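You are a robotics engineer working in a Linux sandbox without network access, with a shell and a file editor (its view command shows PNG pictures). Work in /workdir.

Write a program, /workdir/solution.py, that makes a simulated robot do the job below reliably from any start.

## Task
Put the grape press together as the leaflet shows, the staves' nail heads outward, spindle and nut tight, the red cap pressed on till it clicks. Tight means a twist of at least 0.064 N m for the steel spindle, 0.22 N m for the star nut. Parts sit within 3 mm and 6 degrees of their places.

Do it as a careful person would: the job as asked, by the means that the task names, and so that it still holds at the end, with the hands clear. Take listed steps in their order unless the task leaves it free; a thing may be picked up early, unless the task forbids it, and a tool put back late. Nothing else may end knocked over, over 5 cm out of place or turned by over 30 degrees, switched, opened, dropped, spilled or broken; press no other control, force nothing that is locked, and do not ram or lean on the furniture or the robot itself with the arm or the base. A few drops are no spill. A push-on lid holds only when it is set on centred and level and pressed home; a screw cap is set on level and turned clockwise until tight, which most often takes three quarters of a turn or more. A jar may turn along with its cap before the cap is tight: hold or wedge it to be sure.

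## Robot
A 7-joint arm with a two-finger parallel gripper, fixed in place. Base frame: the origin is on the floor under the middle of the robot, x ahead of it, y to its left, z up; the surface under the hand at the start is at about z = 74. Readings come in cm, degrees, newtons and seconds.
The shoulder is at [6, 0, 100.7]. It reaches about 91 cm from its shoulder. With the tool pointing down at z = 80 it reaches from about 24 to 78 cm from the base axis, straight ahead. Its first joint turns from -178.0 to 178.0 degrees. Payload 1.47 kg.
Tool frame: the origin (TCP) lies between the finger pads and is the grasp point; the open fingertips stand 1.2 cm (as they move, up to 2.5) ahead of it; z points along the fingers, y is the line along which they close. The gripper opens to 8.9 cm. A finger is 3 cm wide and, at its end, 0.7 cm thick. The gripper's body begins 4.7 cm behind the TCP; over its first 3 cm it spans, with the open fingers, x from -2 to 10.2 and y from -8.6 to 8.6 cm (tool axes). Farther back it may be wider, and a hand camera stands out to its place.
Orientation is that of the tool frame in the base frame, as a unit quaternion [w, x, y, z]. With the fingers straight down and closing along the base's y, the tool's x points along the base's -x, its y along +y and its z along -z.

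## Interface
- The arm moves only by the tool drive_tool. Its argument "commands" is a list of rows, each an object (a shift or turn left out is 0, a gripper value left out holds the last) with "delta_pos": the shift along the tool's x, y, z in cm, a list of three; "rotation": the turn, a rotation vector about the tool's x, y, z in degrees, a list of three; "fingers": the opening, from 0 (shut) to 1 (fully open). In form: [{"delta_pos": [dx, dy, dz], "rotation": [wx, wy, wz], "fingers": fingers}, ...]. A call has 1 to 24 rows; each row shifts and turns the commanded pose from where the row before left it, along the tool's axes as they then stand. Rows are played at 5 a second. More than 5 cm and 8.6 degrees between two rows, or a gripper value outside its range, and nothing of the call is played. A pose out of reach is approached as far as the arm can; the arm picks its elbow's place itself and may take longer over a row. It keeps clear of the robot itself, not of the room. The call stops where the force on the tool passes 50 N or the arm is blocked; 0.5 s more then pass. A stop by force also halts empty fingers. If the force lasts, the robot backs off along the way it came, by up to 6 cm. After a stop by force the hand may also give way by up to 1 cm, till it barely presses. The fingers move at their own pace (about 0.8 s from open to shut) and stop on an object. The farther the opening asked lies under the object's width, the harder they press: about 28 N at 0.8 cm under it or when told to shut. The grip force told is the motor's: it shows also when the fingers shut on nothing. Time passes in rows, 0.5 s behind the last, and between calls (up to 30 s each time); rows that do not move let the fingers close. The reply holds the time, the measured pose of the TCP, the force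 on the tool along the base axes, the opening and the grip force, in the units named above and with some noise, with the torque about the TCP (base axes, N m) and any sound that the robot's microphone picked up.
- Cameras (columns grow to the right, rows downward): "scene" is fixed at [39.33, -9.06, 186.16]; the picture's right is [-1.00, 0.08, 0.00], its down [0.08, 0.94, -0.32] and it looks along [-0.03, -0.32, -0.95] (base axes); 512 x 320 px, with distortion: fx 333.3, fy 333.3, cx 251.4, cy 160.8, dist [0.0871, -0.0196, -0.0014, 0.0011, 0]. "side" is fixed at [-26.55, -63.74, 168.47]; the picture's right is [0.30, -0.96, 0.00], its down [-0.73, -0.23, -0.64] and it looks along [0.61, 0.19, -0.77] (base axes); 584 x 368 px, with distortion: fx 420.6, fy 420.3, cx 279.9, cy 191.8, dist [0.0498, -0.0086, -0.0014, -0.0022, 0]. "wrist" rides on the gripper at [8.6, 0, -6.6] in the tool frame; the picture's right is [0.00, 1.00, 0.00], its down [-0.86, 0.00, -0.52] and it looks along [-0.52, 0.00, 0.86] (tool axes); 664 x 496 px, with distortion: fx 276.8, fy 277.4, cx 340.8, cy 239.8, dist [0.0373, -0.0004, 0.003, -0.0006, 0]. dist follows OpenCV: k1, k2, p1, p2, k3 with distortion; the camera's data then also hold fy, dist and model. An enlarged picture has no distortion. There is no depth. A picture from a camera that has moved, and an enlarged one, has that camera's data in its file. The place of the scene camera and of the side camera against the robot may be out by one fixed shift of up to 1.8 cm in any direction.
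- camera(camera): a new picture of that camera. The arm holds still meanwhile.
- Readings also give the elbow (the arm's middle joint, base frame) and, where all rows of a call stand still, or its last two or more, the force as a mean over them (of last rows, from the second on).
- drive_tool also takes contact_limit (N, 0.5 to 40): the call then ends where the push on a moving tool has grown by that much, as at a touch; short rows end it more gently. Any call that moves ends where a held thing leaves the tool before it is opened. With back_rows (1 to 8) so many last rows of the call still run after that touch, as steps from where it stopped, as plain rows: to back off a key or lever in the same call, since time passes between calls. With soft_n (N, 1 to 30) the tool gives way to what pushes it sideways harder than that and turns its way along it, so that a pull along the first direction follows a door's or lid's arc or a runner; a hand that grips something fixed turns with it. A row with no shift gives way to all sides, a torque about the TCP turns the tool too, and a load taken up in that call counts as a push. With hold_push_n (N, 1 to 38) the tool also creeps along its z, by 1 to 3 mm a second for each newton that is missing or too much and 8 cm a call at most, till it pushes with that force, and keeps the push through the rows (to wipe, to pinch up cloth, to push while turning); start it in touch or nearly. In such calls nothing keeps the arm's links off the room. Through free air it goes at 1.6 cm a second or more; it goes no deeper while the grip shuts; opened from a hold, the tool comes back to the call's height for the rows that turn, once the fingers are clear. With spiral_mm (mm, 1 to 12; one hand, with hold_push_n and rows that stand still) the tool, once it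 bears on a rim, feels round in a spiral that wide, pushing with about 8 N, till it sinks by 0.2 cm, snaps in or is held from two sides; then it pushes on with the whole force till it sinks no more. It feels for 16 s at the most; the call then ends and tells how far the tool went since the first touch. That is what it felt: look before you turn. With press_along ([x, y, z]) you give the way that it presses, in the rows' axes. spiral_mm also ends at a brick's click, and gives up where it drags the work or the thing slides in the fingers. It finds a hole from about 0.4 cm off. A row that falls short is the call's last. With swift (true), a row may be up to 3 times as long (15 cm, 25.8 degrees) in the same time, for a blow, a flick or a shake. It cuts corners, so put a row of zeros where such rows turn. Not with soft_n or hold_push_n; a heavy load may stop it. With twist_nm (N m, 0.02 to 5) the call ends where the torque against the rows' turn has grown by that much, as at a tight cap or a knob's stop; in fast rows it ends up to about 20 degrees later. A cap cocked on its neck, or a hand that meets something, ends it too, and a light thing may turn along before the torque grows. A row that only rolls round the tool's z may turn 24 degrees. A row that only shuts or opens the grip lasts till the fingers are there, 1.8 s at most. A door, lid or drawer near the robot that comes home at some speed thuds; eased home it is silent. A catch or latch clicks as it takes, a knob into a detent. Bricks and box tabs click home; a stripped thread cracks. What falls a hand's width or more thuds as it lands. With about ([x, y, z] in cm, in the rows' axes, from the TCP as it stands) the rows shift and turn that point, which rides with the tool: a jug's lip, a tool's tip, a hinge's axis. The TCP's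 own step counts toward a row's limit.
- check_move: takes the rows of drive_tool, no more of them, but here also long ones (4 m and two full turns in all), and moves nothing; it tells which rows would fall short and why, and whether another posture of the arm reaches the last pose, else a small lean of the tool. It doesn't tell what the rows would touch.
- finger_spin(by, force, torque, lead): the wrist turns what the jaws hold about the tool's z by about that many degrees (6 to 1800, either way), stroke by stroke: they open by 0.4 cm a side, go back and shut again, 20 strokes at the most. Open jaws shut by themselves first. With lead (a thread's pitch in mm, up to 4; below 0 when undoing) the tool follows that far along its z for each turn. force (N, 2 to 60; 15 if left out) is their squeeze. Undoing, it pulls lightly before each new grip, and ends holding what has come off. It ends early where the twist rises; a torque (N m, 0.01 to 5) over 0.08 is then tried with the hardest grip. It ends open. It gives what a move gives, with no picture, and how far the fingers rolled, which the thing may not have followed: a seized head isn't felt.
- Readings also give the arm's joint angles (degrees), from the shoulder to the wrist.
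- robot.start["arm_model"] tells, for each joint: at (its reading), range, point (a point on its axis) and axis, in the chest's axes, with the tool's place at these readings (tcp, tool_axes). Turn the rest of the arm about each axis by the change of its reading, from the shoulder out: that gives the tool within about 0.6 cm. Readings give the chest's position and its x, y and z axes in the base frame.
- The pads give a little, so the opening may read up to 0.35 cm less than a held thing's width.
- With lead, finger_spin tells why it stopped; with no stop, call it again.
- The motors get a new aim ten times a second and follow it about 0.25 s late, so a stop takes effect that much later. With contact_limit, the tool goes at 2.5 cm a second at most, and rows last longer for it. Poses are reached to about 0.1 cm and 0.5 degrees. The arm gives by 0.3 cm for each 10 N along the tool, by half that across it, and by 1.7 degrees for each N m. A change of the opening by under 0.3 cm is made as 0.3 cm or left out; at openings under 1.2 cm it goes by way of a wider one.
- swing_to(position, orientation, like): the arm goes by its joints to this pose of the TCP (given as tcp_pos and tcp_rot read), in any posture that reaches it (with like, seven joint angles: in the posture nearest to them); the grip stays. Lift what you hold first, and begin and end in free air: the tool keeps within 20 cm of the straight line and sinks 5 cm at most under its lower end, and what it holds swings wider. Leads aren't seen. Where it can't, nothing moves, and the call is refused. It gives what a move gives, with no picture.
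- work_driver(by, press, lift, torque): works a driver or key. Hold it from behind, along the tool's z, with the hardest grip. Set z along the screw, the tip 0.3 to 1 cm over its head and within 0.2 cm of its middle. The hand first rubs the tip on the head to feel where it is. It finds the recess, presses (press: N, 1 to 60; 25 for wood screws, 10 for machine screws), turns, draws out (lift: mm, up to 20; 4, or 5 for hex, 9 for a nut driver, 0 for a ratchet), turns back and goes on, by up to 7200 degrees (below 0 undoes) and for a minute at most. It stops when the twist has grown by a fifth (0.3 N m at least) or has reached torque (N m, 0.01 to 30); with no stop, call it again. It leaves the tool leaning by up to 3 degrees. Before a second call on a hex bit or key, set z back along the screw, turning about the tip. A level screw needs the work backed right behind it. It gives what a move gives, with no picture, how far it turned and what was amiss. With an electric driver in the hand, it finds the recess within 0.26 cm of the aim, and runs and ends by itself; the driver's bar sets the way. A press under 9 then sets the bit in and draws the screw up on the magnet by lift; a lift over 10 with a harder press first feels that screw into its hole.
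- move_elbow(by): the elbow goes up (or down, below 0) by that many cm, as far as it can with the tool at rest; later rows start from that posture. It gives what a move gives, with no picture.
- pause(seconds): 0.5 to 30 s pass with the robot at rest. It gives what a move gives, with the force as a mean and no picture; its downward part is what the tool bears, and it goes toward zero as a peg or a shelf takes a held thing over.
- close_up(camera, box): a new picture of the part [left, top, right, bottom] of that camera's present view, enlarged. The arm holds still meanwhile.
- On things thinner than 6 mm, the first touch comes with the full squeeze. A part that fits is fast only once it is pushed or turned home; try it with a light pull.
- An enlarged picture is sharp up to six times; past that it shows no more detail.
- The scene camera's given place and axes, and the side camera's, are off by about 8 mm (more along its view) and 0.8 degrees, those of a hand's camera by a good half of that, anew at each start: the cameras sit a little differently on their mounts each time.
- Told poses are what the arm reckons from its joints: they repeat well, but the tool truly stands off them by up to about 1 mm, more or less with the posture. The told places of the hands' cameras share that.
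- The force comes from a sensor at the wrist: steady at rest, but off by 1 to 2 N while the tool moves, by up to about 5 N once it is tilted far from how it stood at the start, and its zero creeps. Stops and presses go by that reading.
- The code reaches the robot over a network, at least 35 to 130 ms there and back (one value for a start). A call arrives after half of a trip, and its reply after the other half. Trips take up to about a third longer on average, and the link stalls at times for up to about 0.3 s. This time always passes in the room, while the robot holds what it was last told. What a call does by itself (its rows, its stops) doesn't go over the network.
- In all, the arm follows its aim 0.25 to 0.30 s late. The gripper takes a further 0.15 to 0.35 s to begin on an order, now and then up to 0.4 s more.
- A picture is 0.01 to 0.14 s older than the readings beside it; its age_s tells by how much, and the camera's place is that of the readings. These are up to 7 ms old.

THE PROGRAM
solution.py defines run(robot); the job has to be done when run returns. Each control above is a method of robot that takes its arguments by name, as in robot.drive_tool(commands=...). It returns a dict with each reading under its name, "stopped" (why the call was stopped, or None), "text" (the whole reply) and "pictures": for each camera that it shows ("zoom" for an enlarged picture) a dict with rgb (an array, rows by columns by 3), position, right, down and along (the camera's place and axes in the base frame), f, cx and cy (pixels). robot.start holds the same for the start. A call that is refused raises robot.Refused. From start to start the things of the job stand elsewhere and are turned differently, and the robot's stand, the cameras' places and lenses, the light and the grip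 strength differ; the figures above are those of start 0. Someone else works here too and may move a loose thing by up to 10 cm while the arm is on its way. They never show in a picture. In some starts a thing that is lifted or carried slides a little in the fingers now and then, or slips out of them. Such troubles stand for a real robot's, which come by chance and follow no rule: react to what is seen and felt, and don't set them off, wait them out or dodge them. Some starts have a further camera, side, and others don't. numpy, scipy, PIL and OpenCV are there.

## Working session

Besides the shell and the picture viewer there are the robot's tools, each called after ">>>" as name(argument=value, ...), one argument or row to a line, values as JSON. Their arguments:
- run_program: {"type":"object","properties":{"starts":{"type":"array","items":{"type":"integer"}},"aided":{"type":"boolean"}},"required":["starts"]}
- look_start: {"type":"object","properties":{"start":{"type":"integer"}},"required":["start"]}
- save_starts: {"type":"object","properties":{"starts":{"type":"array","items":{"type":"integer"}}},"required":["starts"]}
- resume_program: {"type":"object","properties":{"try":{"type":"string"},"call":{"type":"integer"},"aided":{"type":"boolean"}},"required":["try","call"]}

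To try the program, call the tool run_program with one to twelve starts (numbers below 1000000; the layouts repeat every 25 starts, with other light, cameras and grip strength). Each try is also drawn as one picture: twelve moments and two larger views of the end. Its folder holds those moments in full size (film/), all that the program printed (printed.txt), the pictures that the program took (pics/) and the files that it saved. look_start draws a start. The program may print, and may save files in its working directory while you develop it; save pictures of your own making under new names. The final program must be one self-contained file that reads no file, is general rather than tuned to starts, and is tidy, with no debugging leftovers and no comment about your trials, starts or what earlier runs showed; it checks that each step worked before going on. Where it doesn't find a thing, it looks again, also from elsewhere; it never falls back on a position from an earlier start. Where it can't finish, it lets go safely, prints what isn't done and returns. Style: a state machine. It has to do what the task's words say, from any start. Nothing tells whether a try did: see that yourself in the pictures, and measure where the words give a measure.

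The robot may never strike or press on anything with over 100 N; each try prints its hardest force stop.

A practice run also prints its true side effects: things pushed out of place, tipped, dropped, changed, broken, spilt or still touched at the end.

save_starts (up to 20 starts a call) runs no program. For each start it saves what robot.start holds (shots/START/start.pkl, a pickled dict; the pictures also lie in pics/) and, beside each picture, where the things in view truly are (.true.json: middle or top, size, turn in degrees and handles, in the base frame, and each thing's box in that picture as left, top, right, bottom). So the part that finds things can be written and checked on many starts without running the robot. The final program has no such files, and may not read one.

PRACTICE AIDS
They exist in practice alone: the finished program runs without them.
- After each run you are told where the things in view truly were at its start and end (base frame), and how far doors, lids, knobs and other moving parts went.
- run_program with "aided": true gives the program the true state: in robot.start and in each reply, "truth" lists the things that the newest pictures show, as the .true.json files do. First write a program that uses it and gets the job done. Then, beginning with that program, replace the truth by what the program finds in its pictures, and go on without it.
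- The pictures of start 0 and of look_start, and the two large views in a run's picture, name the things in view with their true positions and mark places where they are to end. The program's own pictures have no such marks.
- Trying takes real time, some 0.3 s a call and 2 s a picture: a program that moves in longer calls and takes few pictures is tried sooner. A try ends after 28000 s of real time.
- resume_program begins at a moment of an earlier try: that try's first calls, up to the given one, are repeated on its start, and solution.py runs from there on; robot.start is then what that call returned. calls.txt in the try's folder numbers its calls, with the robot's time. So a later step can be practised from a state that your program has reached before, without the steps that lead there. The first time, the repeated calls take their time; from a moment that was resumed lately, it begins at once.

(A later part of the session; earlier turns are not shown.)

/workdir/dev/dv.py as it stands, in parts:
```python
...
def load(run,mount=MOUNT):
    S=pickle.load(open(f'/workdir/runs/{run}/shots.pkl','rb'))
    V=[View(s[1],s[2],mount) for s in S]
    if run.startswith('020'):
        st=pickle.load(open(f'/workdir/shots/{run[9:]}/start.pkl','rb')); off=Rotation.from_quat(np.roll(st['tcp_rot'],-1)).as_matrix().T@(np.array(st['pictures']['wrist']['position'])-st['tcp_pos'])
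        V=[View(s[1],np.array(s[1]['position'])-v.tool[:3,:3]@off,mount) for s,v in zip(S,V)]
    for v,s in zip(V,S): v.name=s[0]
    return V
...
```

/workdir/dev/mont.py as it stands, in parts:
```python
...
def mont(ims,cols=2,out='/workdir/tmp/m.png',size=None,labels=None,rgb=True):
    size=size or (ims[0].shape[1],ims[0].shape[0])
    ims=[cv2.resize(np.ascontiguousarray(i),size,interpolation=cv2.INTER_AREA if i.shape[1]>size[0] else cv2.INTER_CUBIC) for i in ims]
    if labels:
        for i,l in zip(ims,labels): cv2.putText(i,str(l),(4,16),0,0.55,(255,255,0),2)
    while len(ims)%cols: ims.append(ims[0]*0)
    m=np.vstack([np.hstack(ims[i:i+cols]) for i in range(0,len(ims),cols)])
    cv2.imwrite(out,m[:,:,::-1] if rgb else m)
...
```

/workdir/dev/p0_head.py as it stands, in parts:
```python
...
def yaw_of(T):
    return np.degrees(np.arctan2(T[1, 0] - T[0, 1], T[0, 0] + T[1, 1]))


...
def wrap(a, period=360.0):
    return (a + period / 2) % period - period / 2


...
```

View /workdir/start0/pics/000_scene.png

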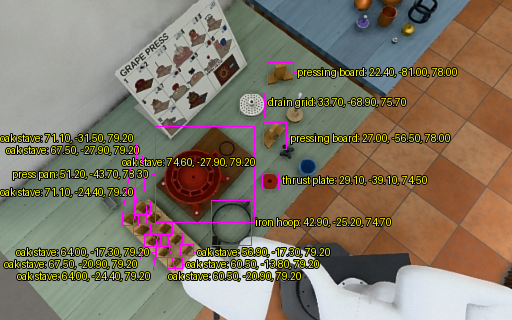

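```bash
cd /workdir/dev; cat lib1.py; echo ------; cat e4.py; echo -----; cat e5.py; echo -----; cat e6.py; cat mont.py; ls ../runs; ls ../runs/020_start3 ../pics
```

```text
class A2(Arm):
    def __init__(s,robot):
        Arm.__init__(s,robot); s.cp,s.cR=s.p,s.R
    def move(s,p,R=None,step=4.5,fingers=None,**kw):
        R=s.cR if R is None else R; p=np.array(p,float); p0=s.cp
        s.drive(s.rows(p,R,step,p0=s.cp,R0=s.cR,fingers=fingers),**kw)
        if s.last['stopped'] or 'hold_push_n' in kw or 'soft_n' in kw: s.sync()
        else: s.cp,s.cR=p,R
        return s.last
    def sync(s): s.cp,s.cR=s.p,s.R
    def swing(s,p,R,like=None):
        Arm.swing(s,p,R,like); s.cp,s.cR=np.array(p,float),R
    def show(s,n,text=False):
        L=s.last; print(n,'t',L['t'],L['tcp_pos'],'F',L['ft_force'],'M',L['moment'],'w',L['gripper_width'],L['grip_force'],'q',np.round(L['joint angles']).astype(int).tolist(),L['stopped'])
        if text or 'sound' in L['text'] or 'click' in L['text']: print('   TEXT',L['text'][:700].split('tcp_pos')[0].replace('\n',' | '), [ (k,L[k]) for k in L if 'sound' in k or 'heard' in k])
C=np.array([57.91,11.39,0]); PY=-93.69
P=lambda x,y,z: C+Rz(PY)@np.array([x,y,0])+[0,0,z]
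ST={'arm_model': {'at': [51.38, -12.97, -18.0, 121.53, -4.25, 70.76, -144.8], 'range': [[-175.0, 175.0], [-116.0, 118.0], [-175.0, 175.0], [-3.0, 181.0], [-175.0, 175.0], [-95.0, 178.0], [-175.0, 175.0]], 'point': [[6.0, 0.0, 0.0], [6.0, 0.0, 0.0], [1.9, -5.14, 28.55], [6.2, -2.35, 29.67], [35.04, 17.29, 25.75], [35.04, 17.29, 25.75], [41.27, 21.68, 16.07]], 'axis': [[0.0, 0.0, 1.0], [-0.7813, 0.6242, 0.0], [-0.1401, -0.1754, 0.9745], [-0.5551, 0.8289, 0.0694], [0.7721, 0.5445, -0.3277], [-0.5765, 0.8171, -0.0007], [0.0019, 0.0005, -1.0]], 'slides': [False, False, False, False, False, False, False], 'tcp': [41.3, 21.69, 1.09], 'tool_axes': [[-1.0, -0.0002, -0.0019], [-0.0002, 1.0, 0.0005], [0.0019, 0.0005, -1.0]]}, 'chest axes': [[1.0, -0.0004, 0.0], [0.0004, 1.0, 0.0], [0.0, 0.0, 1.0]], 'chest position': [0.01, -0.01, 100.69]}
SIDE={'position': [-1.66, -59.04, 144.7], 'right': [0.7362, -0.6768, 0.0], 'down': [-0.3868, -0.4207, -0.8206], 'along': [0.5554, 0.6041, -0.5715], 'f': 487.4, 'cx': 279.9, 'cy': 191.8, 'fy': 487.0, 'dist': [0.0498, -0.0086, -0.0014, -0.0022, 0.0], 'model': 'radial', 'age_s': 0.119}

def side(a,name,Pt,k):
    pic=SIDE; Q=np.array(Pt,float)-pic['position']; x=np.array([Q@pic['right'],Q@pic['down']])/(Q@pic['along'])*pic['f']+[pic['cx'],pic['cy']]; H,W=368,584
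    w,h=W/2/k,H/2/k; x=np.clip(x,[w,h],[W-w,H-h])
    return a.shot(name,[x[0]-w,x[1]-h,x[0]+w,x[1]+h],'side')
def tip(w): return np.sqrt(5.5**2-(w/2-.9)**2)-2.99
def go(a,k,p,R,zs=104):
    """drive there at height zs, rolling the way that keeps the last joint in range"""
    p=np.array(p,float); a.move([a.cp[0],a.cp[1],max(a.cp[2],zs)]); hi=np.array([p[0],p[1],max(p[2],zs)])
    q0=np.array(a.last['joint angles']); q1,e=k.ik(hi,R); assert e<1e-2,('noik',hi)
    rows=[];pc,Rc=a.cp,a.cR; n=int(np.abs(q1-q0).max()/7)+2
    for t in np.linspace(0,1,n+1)[1:]:
        pp,RR=(hi,R) if t==1 else k.fk(q0+(q1-q0)*t)[:2]
        pp=np.array([pp[0],pp[1],max(pp[2],zs)]); rows+=a.rows(pp,RR,p0=pc,R0=Rc); pc,Rc=pp,RR
    a.drive(rows); assert not a.last['stopped'],a.last['stopped']; a.cp,a.cR=hi,R
    a.move(p,step=3)
def pick_yaw(k,opts):
    return min(opts,key=lambda o:max(abs(k.ik(p,R)[0][6]) for p,R in o))

KNOWN=('t:','tcp_','ft_force','mean force','moment','gripper_width','grip_force','joint','elbow','chest','truth')
class Spy:
    def __init__(s,r): s.r=r
    def __getattr__(s,n):
        f=getattr(s.r,n)
        if n not in('drive_tool','finger_spin','pause'): return f
        def g(**kw):
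            o=f(**kw); odd=[l for l in o['text'].split('\n') if not l.startswith(KNOWN) and 'stopped in' not in l and l.strip()]
            if odd: print('ODD',o['t'],odd[:4],[k for k in o if not k.startswith(('t','ft_','mean','mom','grip','joint','elb','chest','stopped','pic'))])
            return o
        return g
------
def run(robot):
    a=A2(robot); k=Kin(ST)
    a.grip(4); a.move(a.p+[0,0,8]); R=down(140); goto(a,k,P(0,0,100),R)
    out=[]
    def probe(x,y,z0,z1):
        o=-R@np.array([x,y,0]); a.move([a.cp[0],a.cp[1],99]); a.move(P(0,0,99)+o); a.move(P(0,0,z0)+o,step=1,contact_limit=4)
        if not a.last['stopped']: a.move(P(0,0,z1)+o,step=.25,contact_limit=3)
        out.append((x,y,round(a.p[2]-95,2) if a.last['stopped'] else None))
    import builtins
    for w in (.8,5.4):
        a.move([a.cp[0],a.cp[1],100]); a.grip(w+.6); a.grip(w); out.append(('w',a.last['gripper_width']))
        for y in (1.2,1.8,2.2,2.7,3.3,4,4.8,5.6,6.4,7.2):
            probe(0,y+(w-.8)/2,98,87)
        if w<1:
            for x,y in ((1.9,1),(2.3,1),(1.6,3),(2.1,3),(1.4,5.6),(1.9,5.6),(2.4,5.6),(2.8,0),(3.2,0),(4,0),(5.5,0),(7,0),(8.6,0),(8.6,2.4),(-2.4,0),(-2.9,0),(-3.6,0),(-5,0),(-6.3,0),(-4.5,2.6)):
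                probe(x,y,97,85.6)
        else: probe(0,0,94,87)
    a.move([a.cp[0],a.cp[1],100])
    print(out)
-----
def run(robot):
    a=A2(robot); k=Kin(ST)
    Q=lambda x,y,z: np.array([57.284,40.458,0])+Rz(-79.41)@np.array([x,y,0])+[0,0,z]
    cells=[(x,y) for y in (-10,-5,0,5,10) for x in (2.5,-2.5)]
    R=down(190.6,-25); off=np.array([0,0,83.6-1.5])-R@np.array([0,0,tip(2.8)])
    for i in (6,7,8,9):
        x,y=cells[i]; x2,y2=cells[i-6]
        go(a,k,Q(x,y,0)+off+[0,0,5],R,zs=97); a.grip(3.8); a.move(Q(x,y,0)+off,step=1,contact_limit=5); a.grip(0); a.show('edge%d'%i)
        a.move(Q(x,y,0)+off+[0,0,2.5],step=1); a.move(Q(x,y-2,0)+off+[0,0,10],step=2); a.move(Q(x2,y2,0)+off+[0,0,10]); a.move(Q(x2,y2,0)+off+[0,0,2.5])
        if i==6: a.shot('w')
        a.move(Q(x2,y2,0)+off-[0,0,.3],step=.2,contact_limit=4); a.show(' seat'); a.grip(3.8); a.move(a.cp+[0,0,6])
    for i in (6,7,8,9):
        x,y=cells[i-6]; ang=PY+18+36*i; T=P(0,0,0)+Rz(ang)@[5.63,0,0]
        (p0,R0),(p1,R1)=pick_yaw(k,[[(Q(x,y+.15,84.65),down(-79.41-90+90*s)),(T+[0,0,91.7],down(ang+90*s))] for s in (1,-1)])
        go(a,k,p0+[0,0,4],R0,zs=100); a.grip(2.2); a.move(p0,step=1); a.grip(0); a.show('stave%d'%i)
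        go(a,k,p1+[0,0,2],R1,zs=106)
        if i==9: a.shot('w'); zoom_at(a,'w',T+[0,0,83],3)
        a.move(p1,step=.2,contact_limit=5); a.show('  in'); a.grip(1.5); a.move(a.cp+[0,0,8],step=2)
    # hoop
    H=np.array([38.26,17.58,0]); HY=-85.96; z=tip(1)+.25
    (p0,R0),(p1,R1)=pick_yaw(k,[[(H+Rz(HY+u)@[8.4,0,74+z],down(HY+u)),(P(0,0,0)+Rz(PY+v)@[8.4,0,88.2+z],down(PY+v))] for u in (0,180) for v in (0,180)])
    go(a,k,p0+[0,0,4],R0); a.grip(2.5); a.move(p0,step=1,contact_limit=5); a.grip(0); a.show('hoop'); a.shot('w')
    go(a,k,p1+[0,0,9],R1,zs=103); a.drive([{},{},{}]); a.show(' over'); a.shot('w'); a.move(p1+[0,0,2.2],step=1,contact_limit=4); a.shot('w'); side(a,'s',P(0,0,89),5)
    a.move(p1-[0,0,.3],step=.15,contact_limit=4); a.show(' down'); print('expected',p1); a.grip(2.5); a.move(a.cp+[0,0,10]); side(a,'s',P(0,0,87),4); a.save()
    # boards
    for i,(B,BY) in enumerate(((np.array([53.73,-16.79,0]),-156.7),(np.array([56.0,-32.8,0])-Rz(-123)@[0,2.6,0],-123))):
        z=8-1.6+tip(4)
        (p0,R0),(p1,R1)=pick_yaw(k,[[(B+Rz(BY)@[0,2.1,74+z],down(BY+u)),(P(0,0,0)+Rz(PY+180*i)@[0,2.1,82.6+z],down(PY+180*i+u))] for u in (90,-90)])
        go(a,k,p0+[0,0,4],R0); a.grip(5.5); a.move(p0,step=1,contact_limit=5); a.grip(0); a.show('board')
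        o=Rz(PY+180*i)@[0,-.3,0]
        go(a,k,p1+o+[0,0,13.5],R1,zs=106); a.shot('w'); a.move(p1+o+[0,0,8],step=1,contact_limit=4); a.show(' top'); a.shot('w')
        a.move(p1+o+[0,0,3],step=.4,contact_limit=4); a.show(' mid'); a.move(p1+[0,0,2.5],step=.3); a.move(p1-[0,0,.25],step=.2,contact_limit=4); a.show(' down'); print('expected',p1)
        a.grip(4.8); a.move(a.cp+[0,0,10])
    z=tip(5.6)+.2; p0=np.array([39.78,-1.56,74+z]); p1=P(0,0,90.6+z); R=down(PY-90)
    go(a,k,p0+[0,0,4],R); a.grip(6.8); a.move(p0,step=1,contact_limit=5); a.grip(0); a.show('plate')
    go(a,k,p1+[0,0,6],R); a.shot('w'); a.move(p1-[0,0,.3],step=.2,contact_limit=4); a.show(' down'); print('expected',p1); a.grip(6.6); a.move(a.cp+[0,0,10]); side(a,'s',P(0,0,89),4)
    a.save()
-----
def run(robot):
    robot=Spy(robot); a=A2(robot); k=Kin(ST); az=np.degrees(np.arctan2(11.39,51.91))
    a.grip(6.5); a.drive([{'rotation':[0,0,-22.5]}]*12)
    tot=0
    for i in range(8):
        a.grip(0)
        a.drive([{'rotation':[0,0,22.5],'delta_pos':[0,0,.2/12]}]*12+[{},{}],twist_nm=.2)
        a.show('stroke%d'%i)
        if a.last['stopped']: break
        a.grip(6.4); a.drive([{'rotation':[0,0,-22.5]}]*12)
    a.grip(6.4); a.drive([{'rotation':[0,0,-22.5]}]*4+[{},{}]); a.show('zero'); a.grip(0)
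    for i in range(20):
        a.drive([{'rotation':[0,0,2]}]*2+[{}]*3); print('tight',a.last['moment'][2],a.last['joint angles'][6],a.last['tcp_pos'][2])
        if abs(a.last['moment'][2])>.36: break
    a.grip(6.6); a.drive([{}]*3); a.show('open'); a.sync(); a.move(a.cp+[0,0,8])
    z=tip(2.2)+.4; p0=np.array([33.22,-7.05,74+z]); R=down(az+180)
    go(a,k,p0+[0,0,4],R); a.grip(3.6); a.move(p0,step=1,contact_limit=5); a.grip(0)
    p1=P(0,0,95.27+z); go(a,k,p1+[0,0,.3],R); print('expected',p1)
    for i in range(30):
        f=np.array(a.last['ft_force'])
        a.move(a.cp-[0,0,.15]+np.array([f[0],f[1],0])*.015); print(a.last['tcp_pos'],a.last['ft_force'])
        if a.last['ft_force'][2]>38 or a.last['stopped']: break
    a.move(a.p+[0,0,.1],step=.3); a.sync(); a.grip(3.2); a.move(a.cp+[0,0,3]); a.grip(0); a.move(a.cp-[0,0,3],step=.1,contact_limit=3); a.show('top')
    a.move(a.cp+[0,0,2]); a.grip(3.2); a.move([p1[0],p1[1],97.2]); a.grip(1.9)
    for i in range(6): a.move(a.cp+[0,0,.15]); print('pull',a.last['tcp_pos'],a.last['ft_force'])
import pickle, numpy as np, cv2, sys
def mont(ims,cols=2,out='/workdir/tmp/m.png',size=None,labels=None,rgb=True):
    size=size or (ims[0].shape[1],ims[0].shape[0])
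    ims=[cv2.resize(np.ascontiguousarray(i),size,interpolation=cv2.INTER_AREA if i.shape[1]>size[0] else cv2.INTER_CUBIC) for i in ims]
    if labels:
        for i,l in zip(ims,labels): cv2.putText(i,str(l),(4,16),0,0.55,(255,255,0),2)
    while len(ims)%cols: ims.append(ims[0]*0)
    m=np.vstack([np.hstack(ims[i:i+cols]) for i in range(0,len(ims),cols)])
    cv2.imwrite(out,m[:,:,::-1] if rgb else m)
if __name__=='__main__':
    S=pickle.load(open(sys.argv[1]+'/shots.pkl','rb'))
    sel=[(i,s) for i,s in enumerate(S) if s[0] in sys.argv[2].split(',')]
    cols=int(sys.argv[3]) if len(sys.argv)>3 else 2
    mont([s[1]['rgb'] for i,s in sel],cols,labels=[i for i,s in sel],size=(664,496),out='/workdir/tmp/'+(sys.argv[4] if len(sys.argv)>4 else 'm')+'.png')
002_start1
003_start0
004_start4
005_start4
006_start4
007_start4
008_start4
009_start4
010_start4
011_start4
012_start4
013_start4
014_start4
015_start4
016_start4
017_start4
018_start4
019_start4
020_start0
020_start1
020_start10
020_start11
020_start2
020_start3
020_start4
020_start5
020_start6
020_start7
020_start8
020_start9
../pics:

../runs/020_start3:
calls.txt
film
film.png
pics
printed.txt
shots.pkl
solution.py
```

```bash
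cd /workdir/dev; cat > t9.py <<'E'
from dv import *
ims=[]
for s in range(12):
    V=load(f'020_start{s}')
    ims.append(V[0].rgb[0:400])
mont(ims,4,size=(480,290))
E
python t9.py
```

```text
(no output)
```

View /workdir/tmp/m.png

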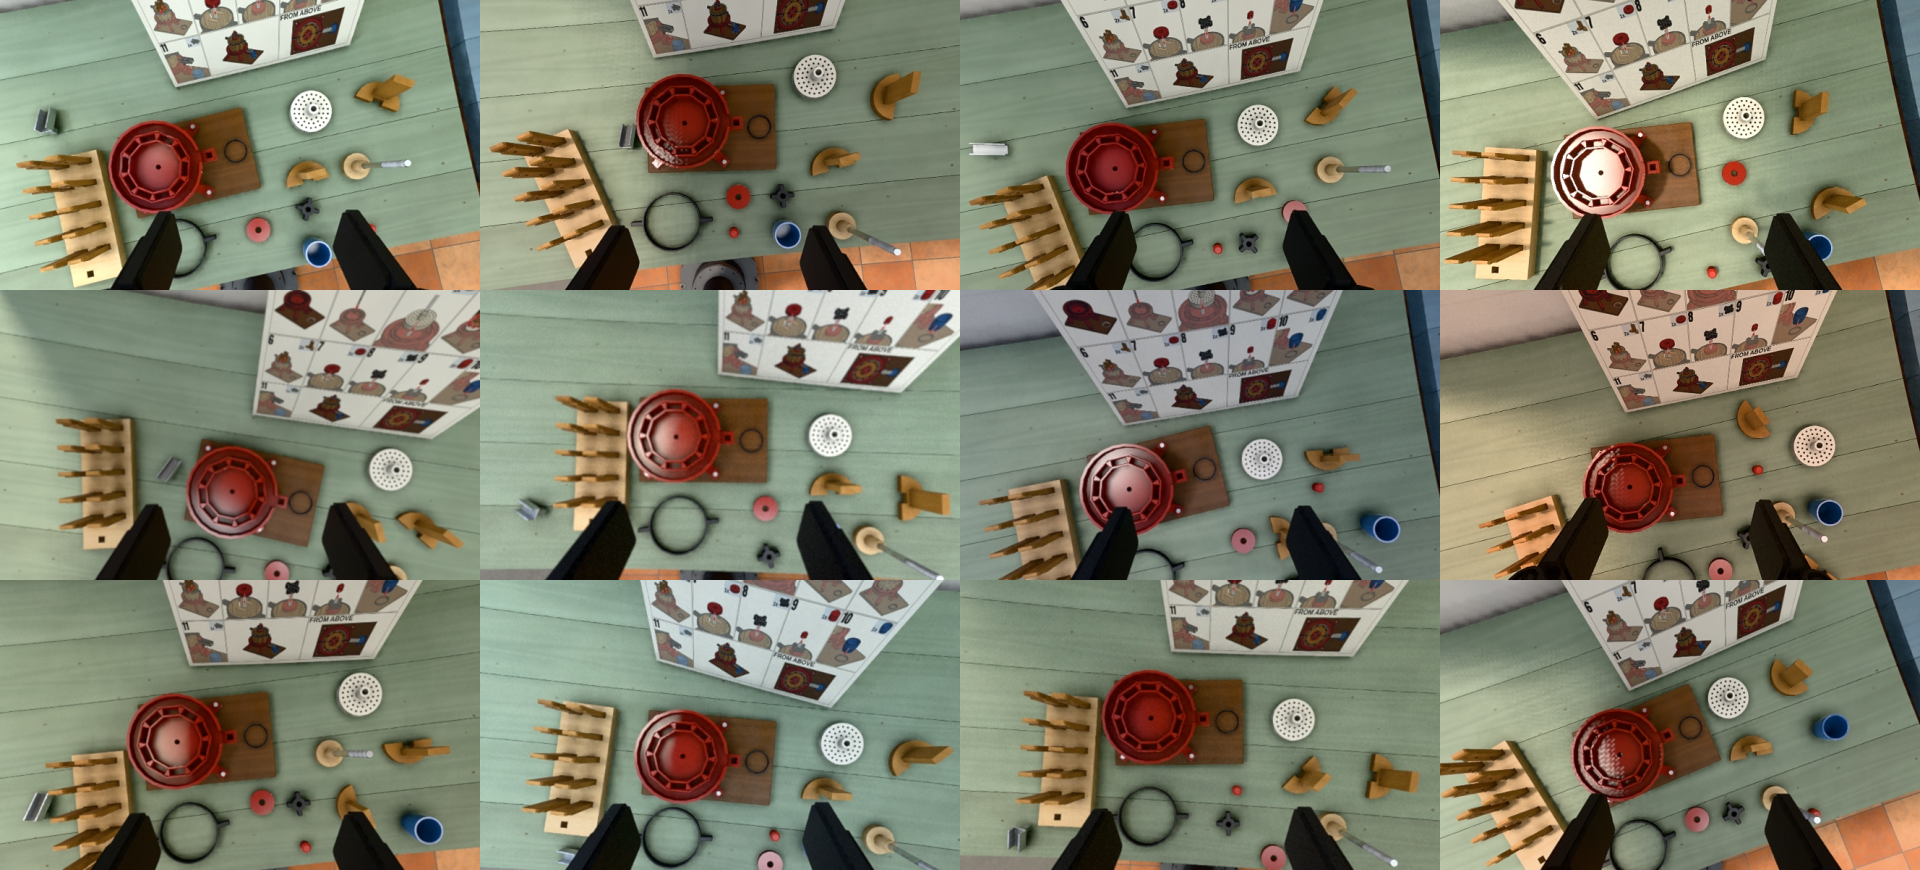

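```bash
cd /workdir/dev; cat > t9.py <<'E'
from dv import *
F=pickle.load(open('../tmp/found.pkl','rb'))
for s in range(12):
    th=json.load(open(f'/workdir/shots/{s}/pics/000_scene.true.json'))['things']
    pan=[t for t in th if 'pan' in t['name']][0]; rack=dict(F[s])['rack']
    st=pickle.load(open(f'/workdir/shots/{s}/start.pkl','rb'))
    print(s,pan['centre'][2],round(yaw_of(rack)),[round(wrap(t['yaw']-yaw_of(rack))) for t in th if 'stave' in t['name']],st['tcp_pos'],st['chest position'])
print(st.keys()); print(st['pictures']['scene'].keys())
E
python t9.py; cat ../runs/019_start4/printed.txt | head -20 | cut -c1-250; grep -h -i -m3 "spin" ../runs/*/printed.txt | cut -c1-400 | head
```

```text
0 78.3 -135 [0, 0, 0, 0, 0, 0, 0, 0, 0, 0] [45.38, -9.1, 101.66] [-0.01, 0.01, 100.71]
1 78.3 -27 [0, 0, 0, 0, 0, 0, 0, 0, 0, 0] [18.66, 48.74, 109.61] [-0.02, 0.01, 100.7]
2 78.3 -80 [0, 0, 0, 0, 0, 0, 0, 0, 0, 0] [36.79, 13.71, 106.53] [-0.01, 0.01, 100.7]
3 78.3 -62 [0, 0, 0, 0, 0, 0, 0, 0, 0, 0] [45.92, 5.83, 101.82] [-0.01, -0.0, 100.71]
4 78.3 -79 [-1, -1, -1, -1, -1, -1, -1, -1, -1, -1] [41.33, 21.67, 101.77] [0.01, -0.01, 100.69]
5 78.3 -45 [0, 0, 0, 0, 0, 0, 0, 0, 0, 0] [41.36, 33.74, 105.88] [-0.0, 0.01, 100.71]
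6 78.3 -89 [-1, -1, -1, -1, -1, -1, -1, -1, -1, -1] [41.21, -15.63, 102.33] [0.01, -0.0, 100.69]
7 78.3 -87 [1, 1, 1, 1, 1, 1, 1, 1, 1, 1] [38.07, -28.71, 100.18] [0.01, 0.0, 100.69]
8 78.3 -92 [0, 0, 0, 0, 0, 0, 0, 0, 0, 0] [45.59, 9.09, 104.96] [-0.0, -0.0, 100.7]
9 78.3 -46 [-1, -1, -1, -1, -1, -1, -1, -1, -1, -1] [37.66, 10.89, 108.47] [0.01, 0.0, 100.7]
10 78.3 -45 [0, 0, 0, 0, 0, 0, 0, 0, 0, 0] [40.1, 35.27, 105.32] [0.02, -0.0, 100.69]
11 78.3 -34 [0, 0, 0, 0, 0, 0, 0, 0, 0, 0] [32.16, 40.11, 100.14] [0.01, 0.02, 100.69]
dict_keys(['stopped', 'text', 't', 'tcp_pos', 'tcp_rot', 'ft_force', 'moment', 'gripper_width', 'grip_force', 'joint angles', 'elbow', 'chest position', 'chest axes', 'pictures', 'arm_model'])
dict_keys(['position', 'right', 'down', 'along', 'f', 'cx', 'cy', 'fy', 'dist', 'model', 'age_s', 'rgb'])
stroke0 t 769.2 [57.84, 11.35, 95.13] F [-2.5, -3.1, 1.0] M [0.03, 0.24, 0.01] w 5.4 27.5 q [23, 12, -11, 105, 2, 62, 171] None
stroke1 t 779.6 [57.83, 11.37, 95.07] F [-2.5, -2.2, 0.8] M [0.04, 0.22, 0.02] w 5.4 27.4 q [22, 12, -10, 105, 2, 63, 171] None
stroke2 t 790.0 [57.89, 11.36, 94.93] F [-3.0, -1.1, 1.6] M [0.01, 0.09, 0.02] w 5.4 27.9 q [22, 12, -10, 105, 2, 62, 170] None
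stroke3 t 799.6 [57.85, 11.36, 94.83] F [-2.0, -2.3, 1.0] M [0.07, 0.2, 0.02] w 5.4 27.3 q [21, 12, -10, 105, 2, 62, 171] None
stroke4 t 809.4 [57.83, 11.35, 94.69] F [-2.1, -2.5, 1.6] M [0.03, 0.27, 0.02] w 5.4 27.6 q [21, 12, -9, 105, 2, 62, 171] None
stroke5 t 822.7 [57.86, 11.36, 94.53] F [-2.3, -0.6, 3.6] M [0.02, 0.26, 0.03] w 5.4 27.4 q [21, 12, -10, 105, 2, 62, 171] None
stroke6 t 835.0 [57.88, 11.35, 94.33] F [0.7, 0.0, 1.0] M [0.04, -0.03, -0.15] w 5.4 27.8 q [17, 12, -4, 106, 1, 62, 114] stopped in row 20: the torque grew by the amount asked; the commanded pose is now the measured one
zero [0.02, -0.01, -0.01] 209.35597109794617
[(28, 0.17, 0.0, 94.33), (30, 0.12, 0.0, 94.33), (33, 0.16, 0.0, 94.33), (36, 0.18, 0.0, 94.33), (39, 0.24, 0.0, 94.33), (42, 0.03, 1.1, 94.33), (45, 0.07, 1.2, 94.33), (48, 0.04, 0.1, 94.33), (51, 0.32, 0.0, 94.33), (54, 0.35, 0.5, 94.32), (57, 0.03
410.8895299434662
spin 40 [ 0.01  0.08 -0.05] [0.34 0.12 0.18] [-41.5, -9.4, -0.3, 124.3, 0.1, 65.3, 134.8] 233.0 5.1
spin 120 [-0.07 -0.08 -0.01] [ 0.1  -0.03 -0.04] [-32.2, -7.7, 3.5, 124.3, -21.4, 57.5, 78.6] 237.8 3.0
spin -110 [-0.07 -0.01 -0.  ] [-0.07 -0.2  -0.13] [-28.1, 10.3, 4.9, 103.0, -9.6, 72.4, -53.0] 244.1 3.9
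spin t 89.2 [57.92, 11.33, 93.61] F [-0.3, -0.2, 0.1] M [0.03, -0.05, -0.01] w 1.84 0.1 q [60, 21, -54, 105, 19, 64, 27] None
spin t 138.6 [57.86, 11.36, 93.16] F [-0.1, -0.2, 0.4] M [0.03, -0.03, 0.0] w 1.84 0.1 q [32, 15, -21, 105, 6, 62, 29] None
spin t 185.4 [57.88, 11.29, 92.96] F [-0.1, -0.1, 0.4] M [0.01, -0.02, 0.0] w 1.84 0.0 q [12, 14, 0, 106, 0, 60, -44] the twist at the wrist rose to the torque asked for
on spindle t 209.1 [57.75, 11.59, 99.34] F [-2.8, 0.0, -1.6] M [0.01, 0.11, 0.01] w 2.12 28.0 q [10, 2, 11, 116, -30, 53, 78] stopped in row 8: the force on the tool changed by as much as was asked; the commanded pose now lies on the row's line, as far along as the tool got
```

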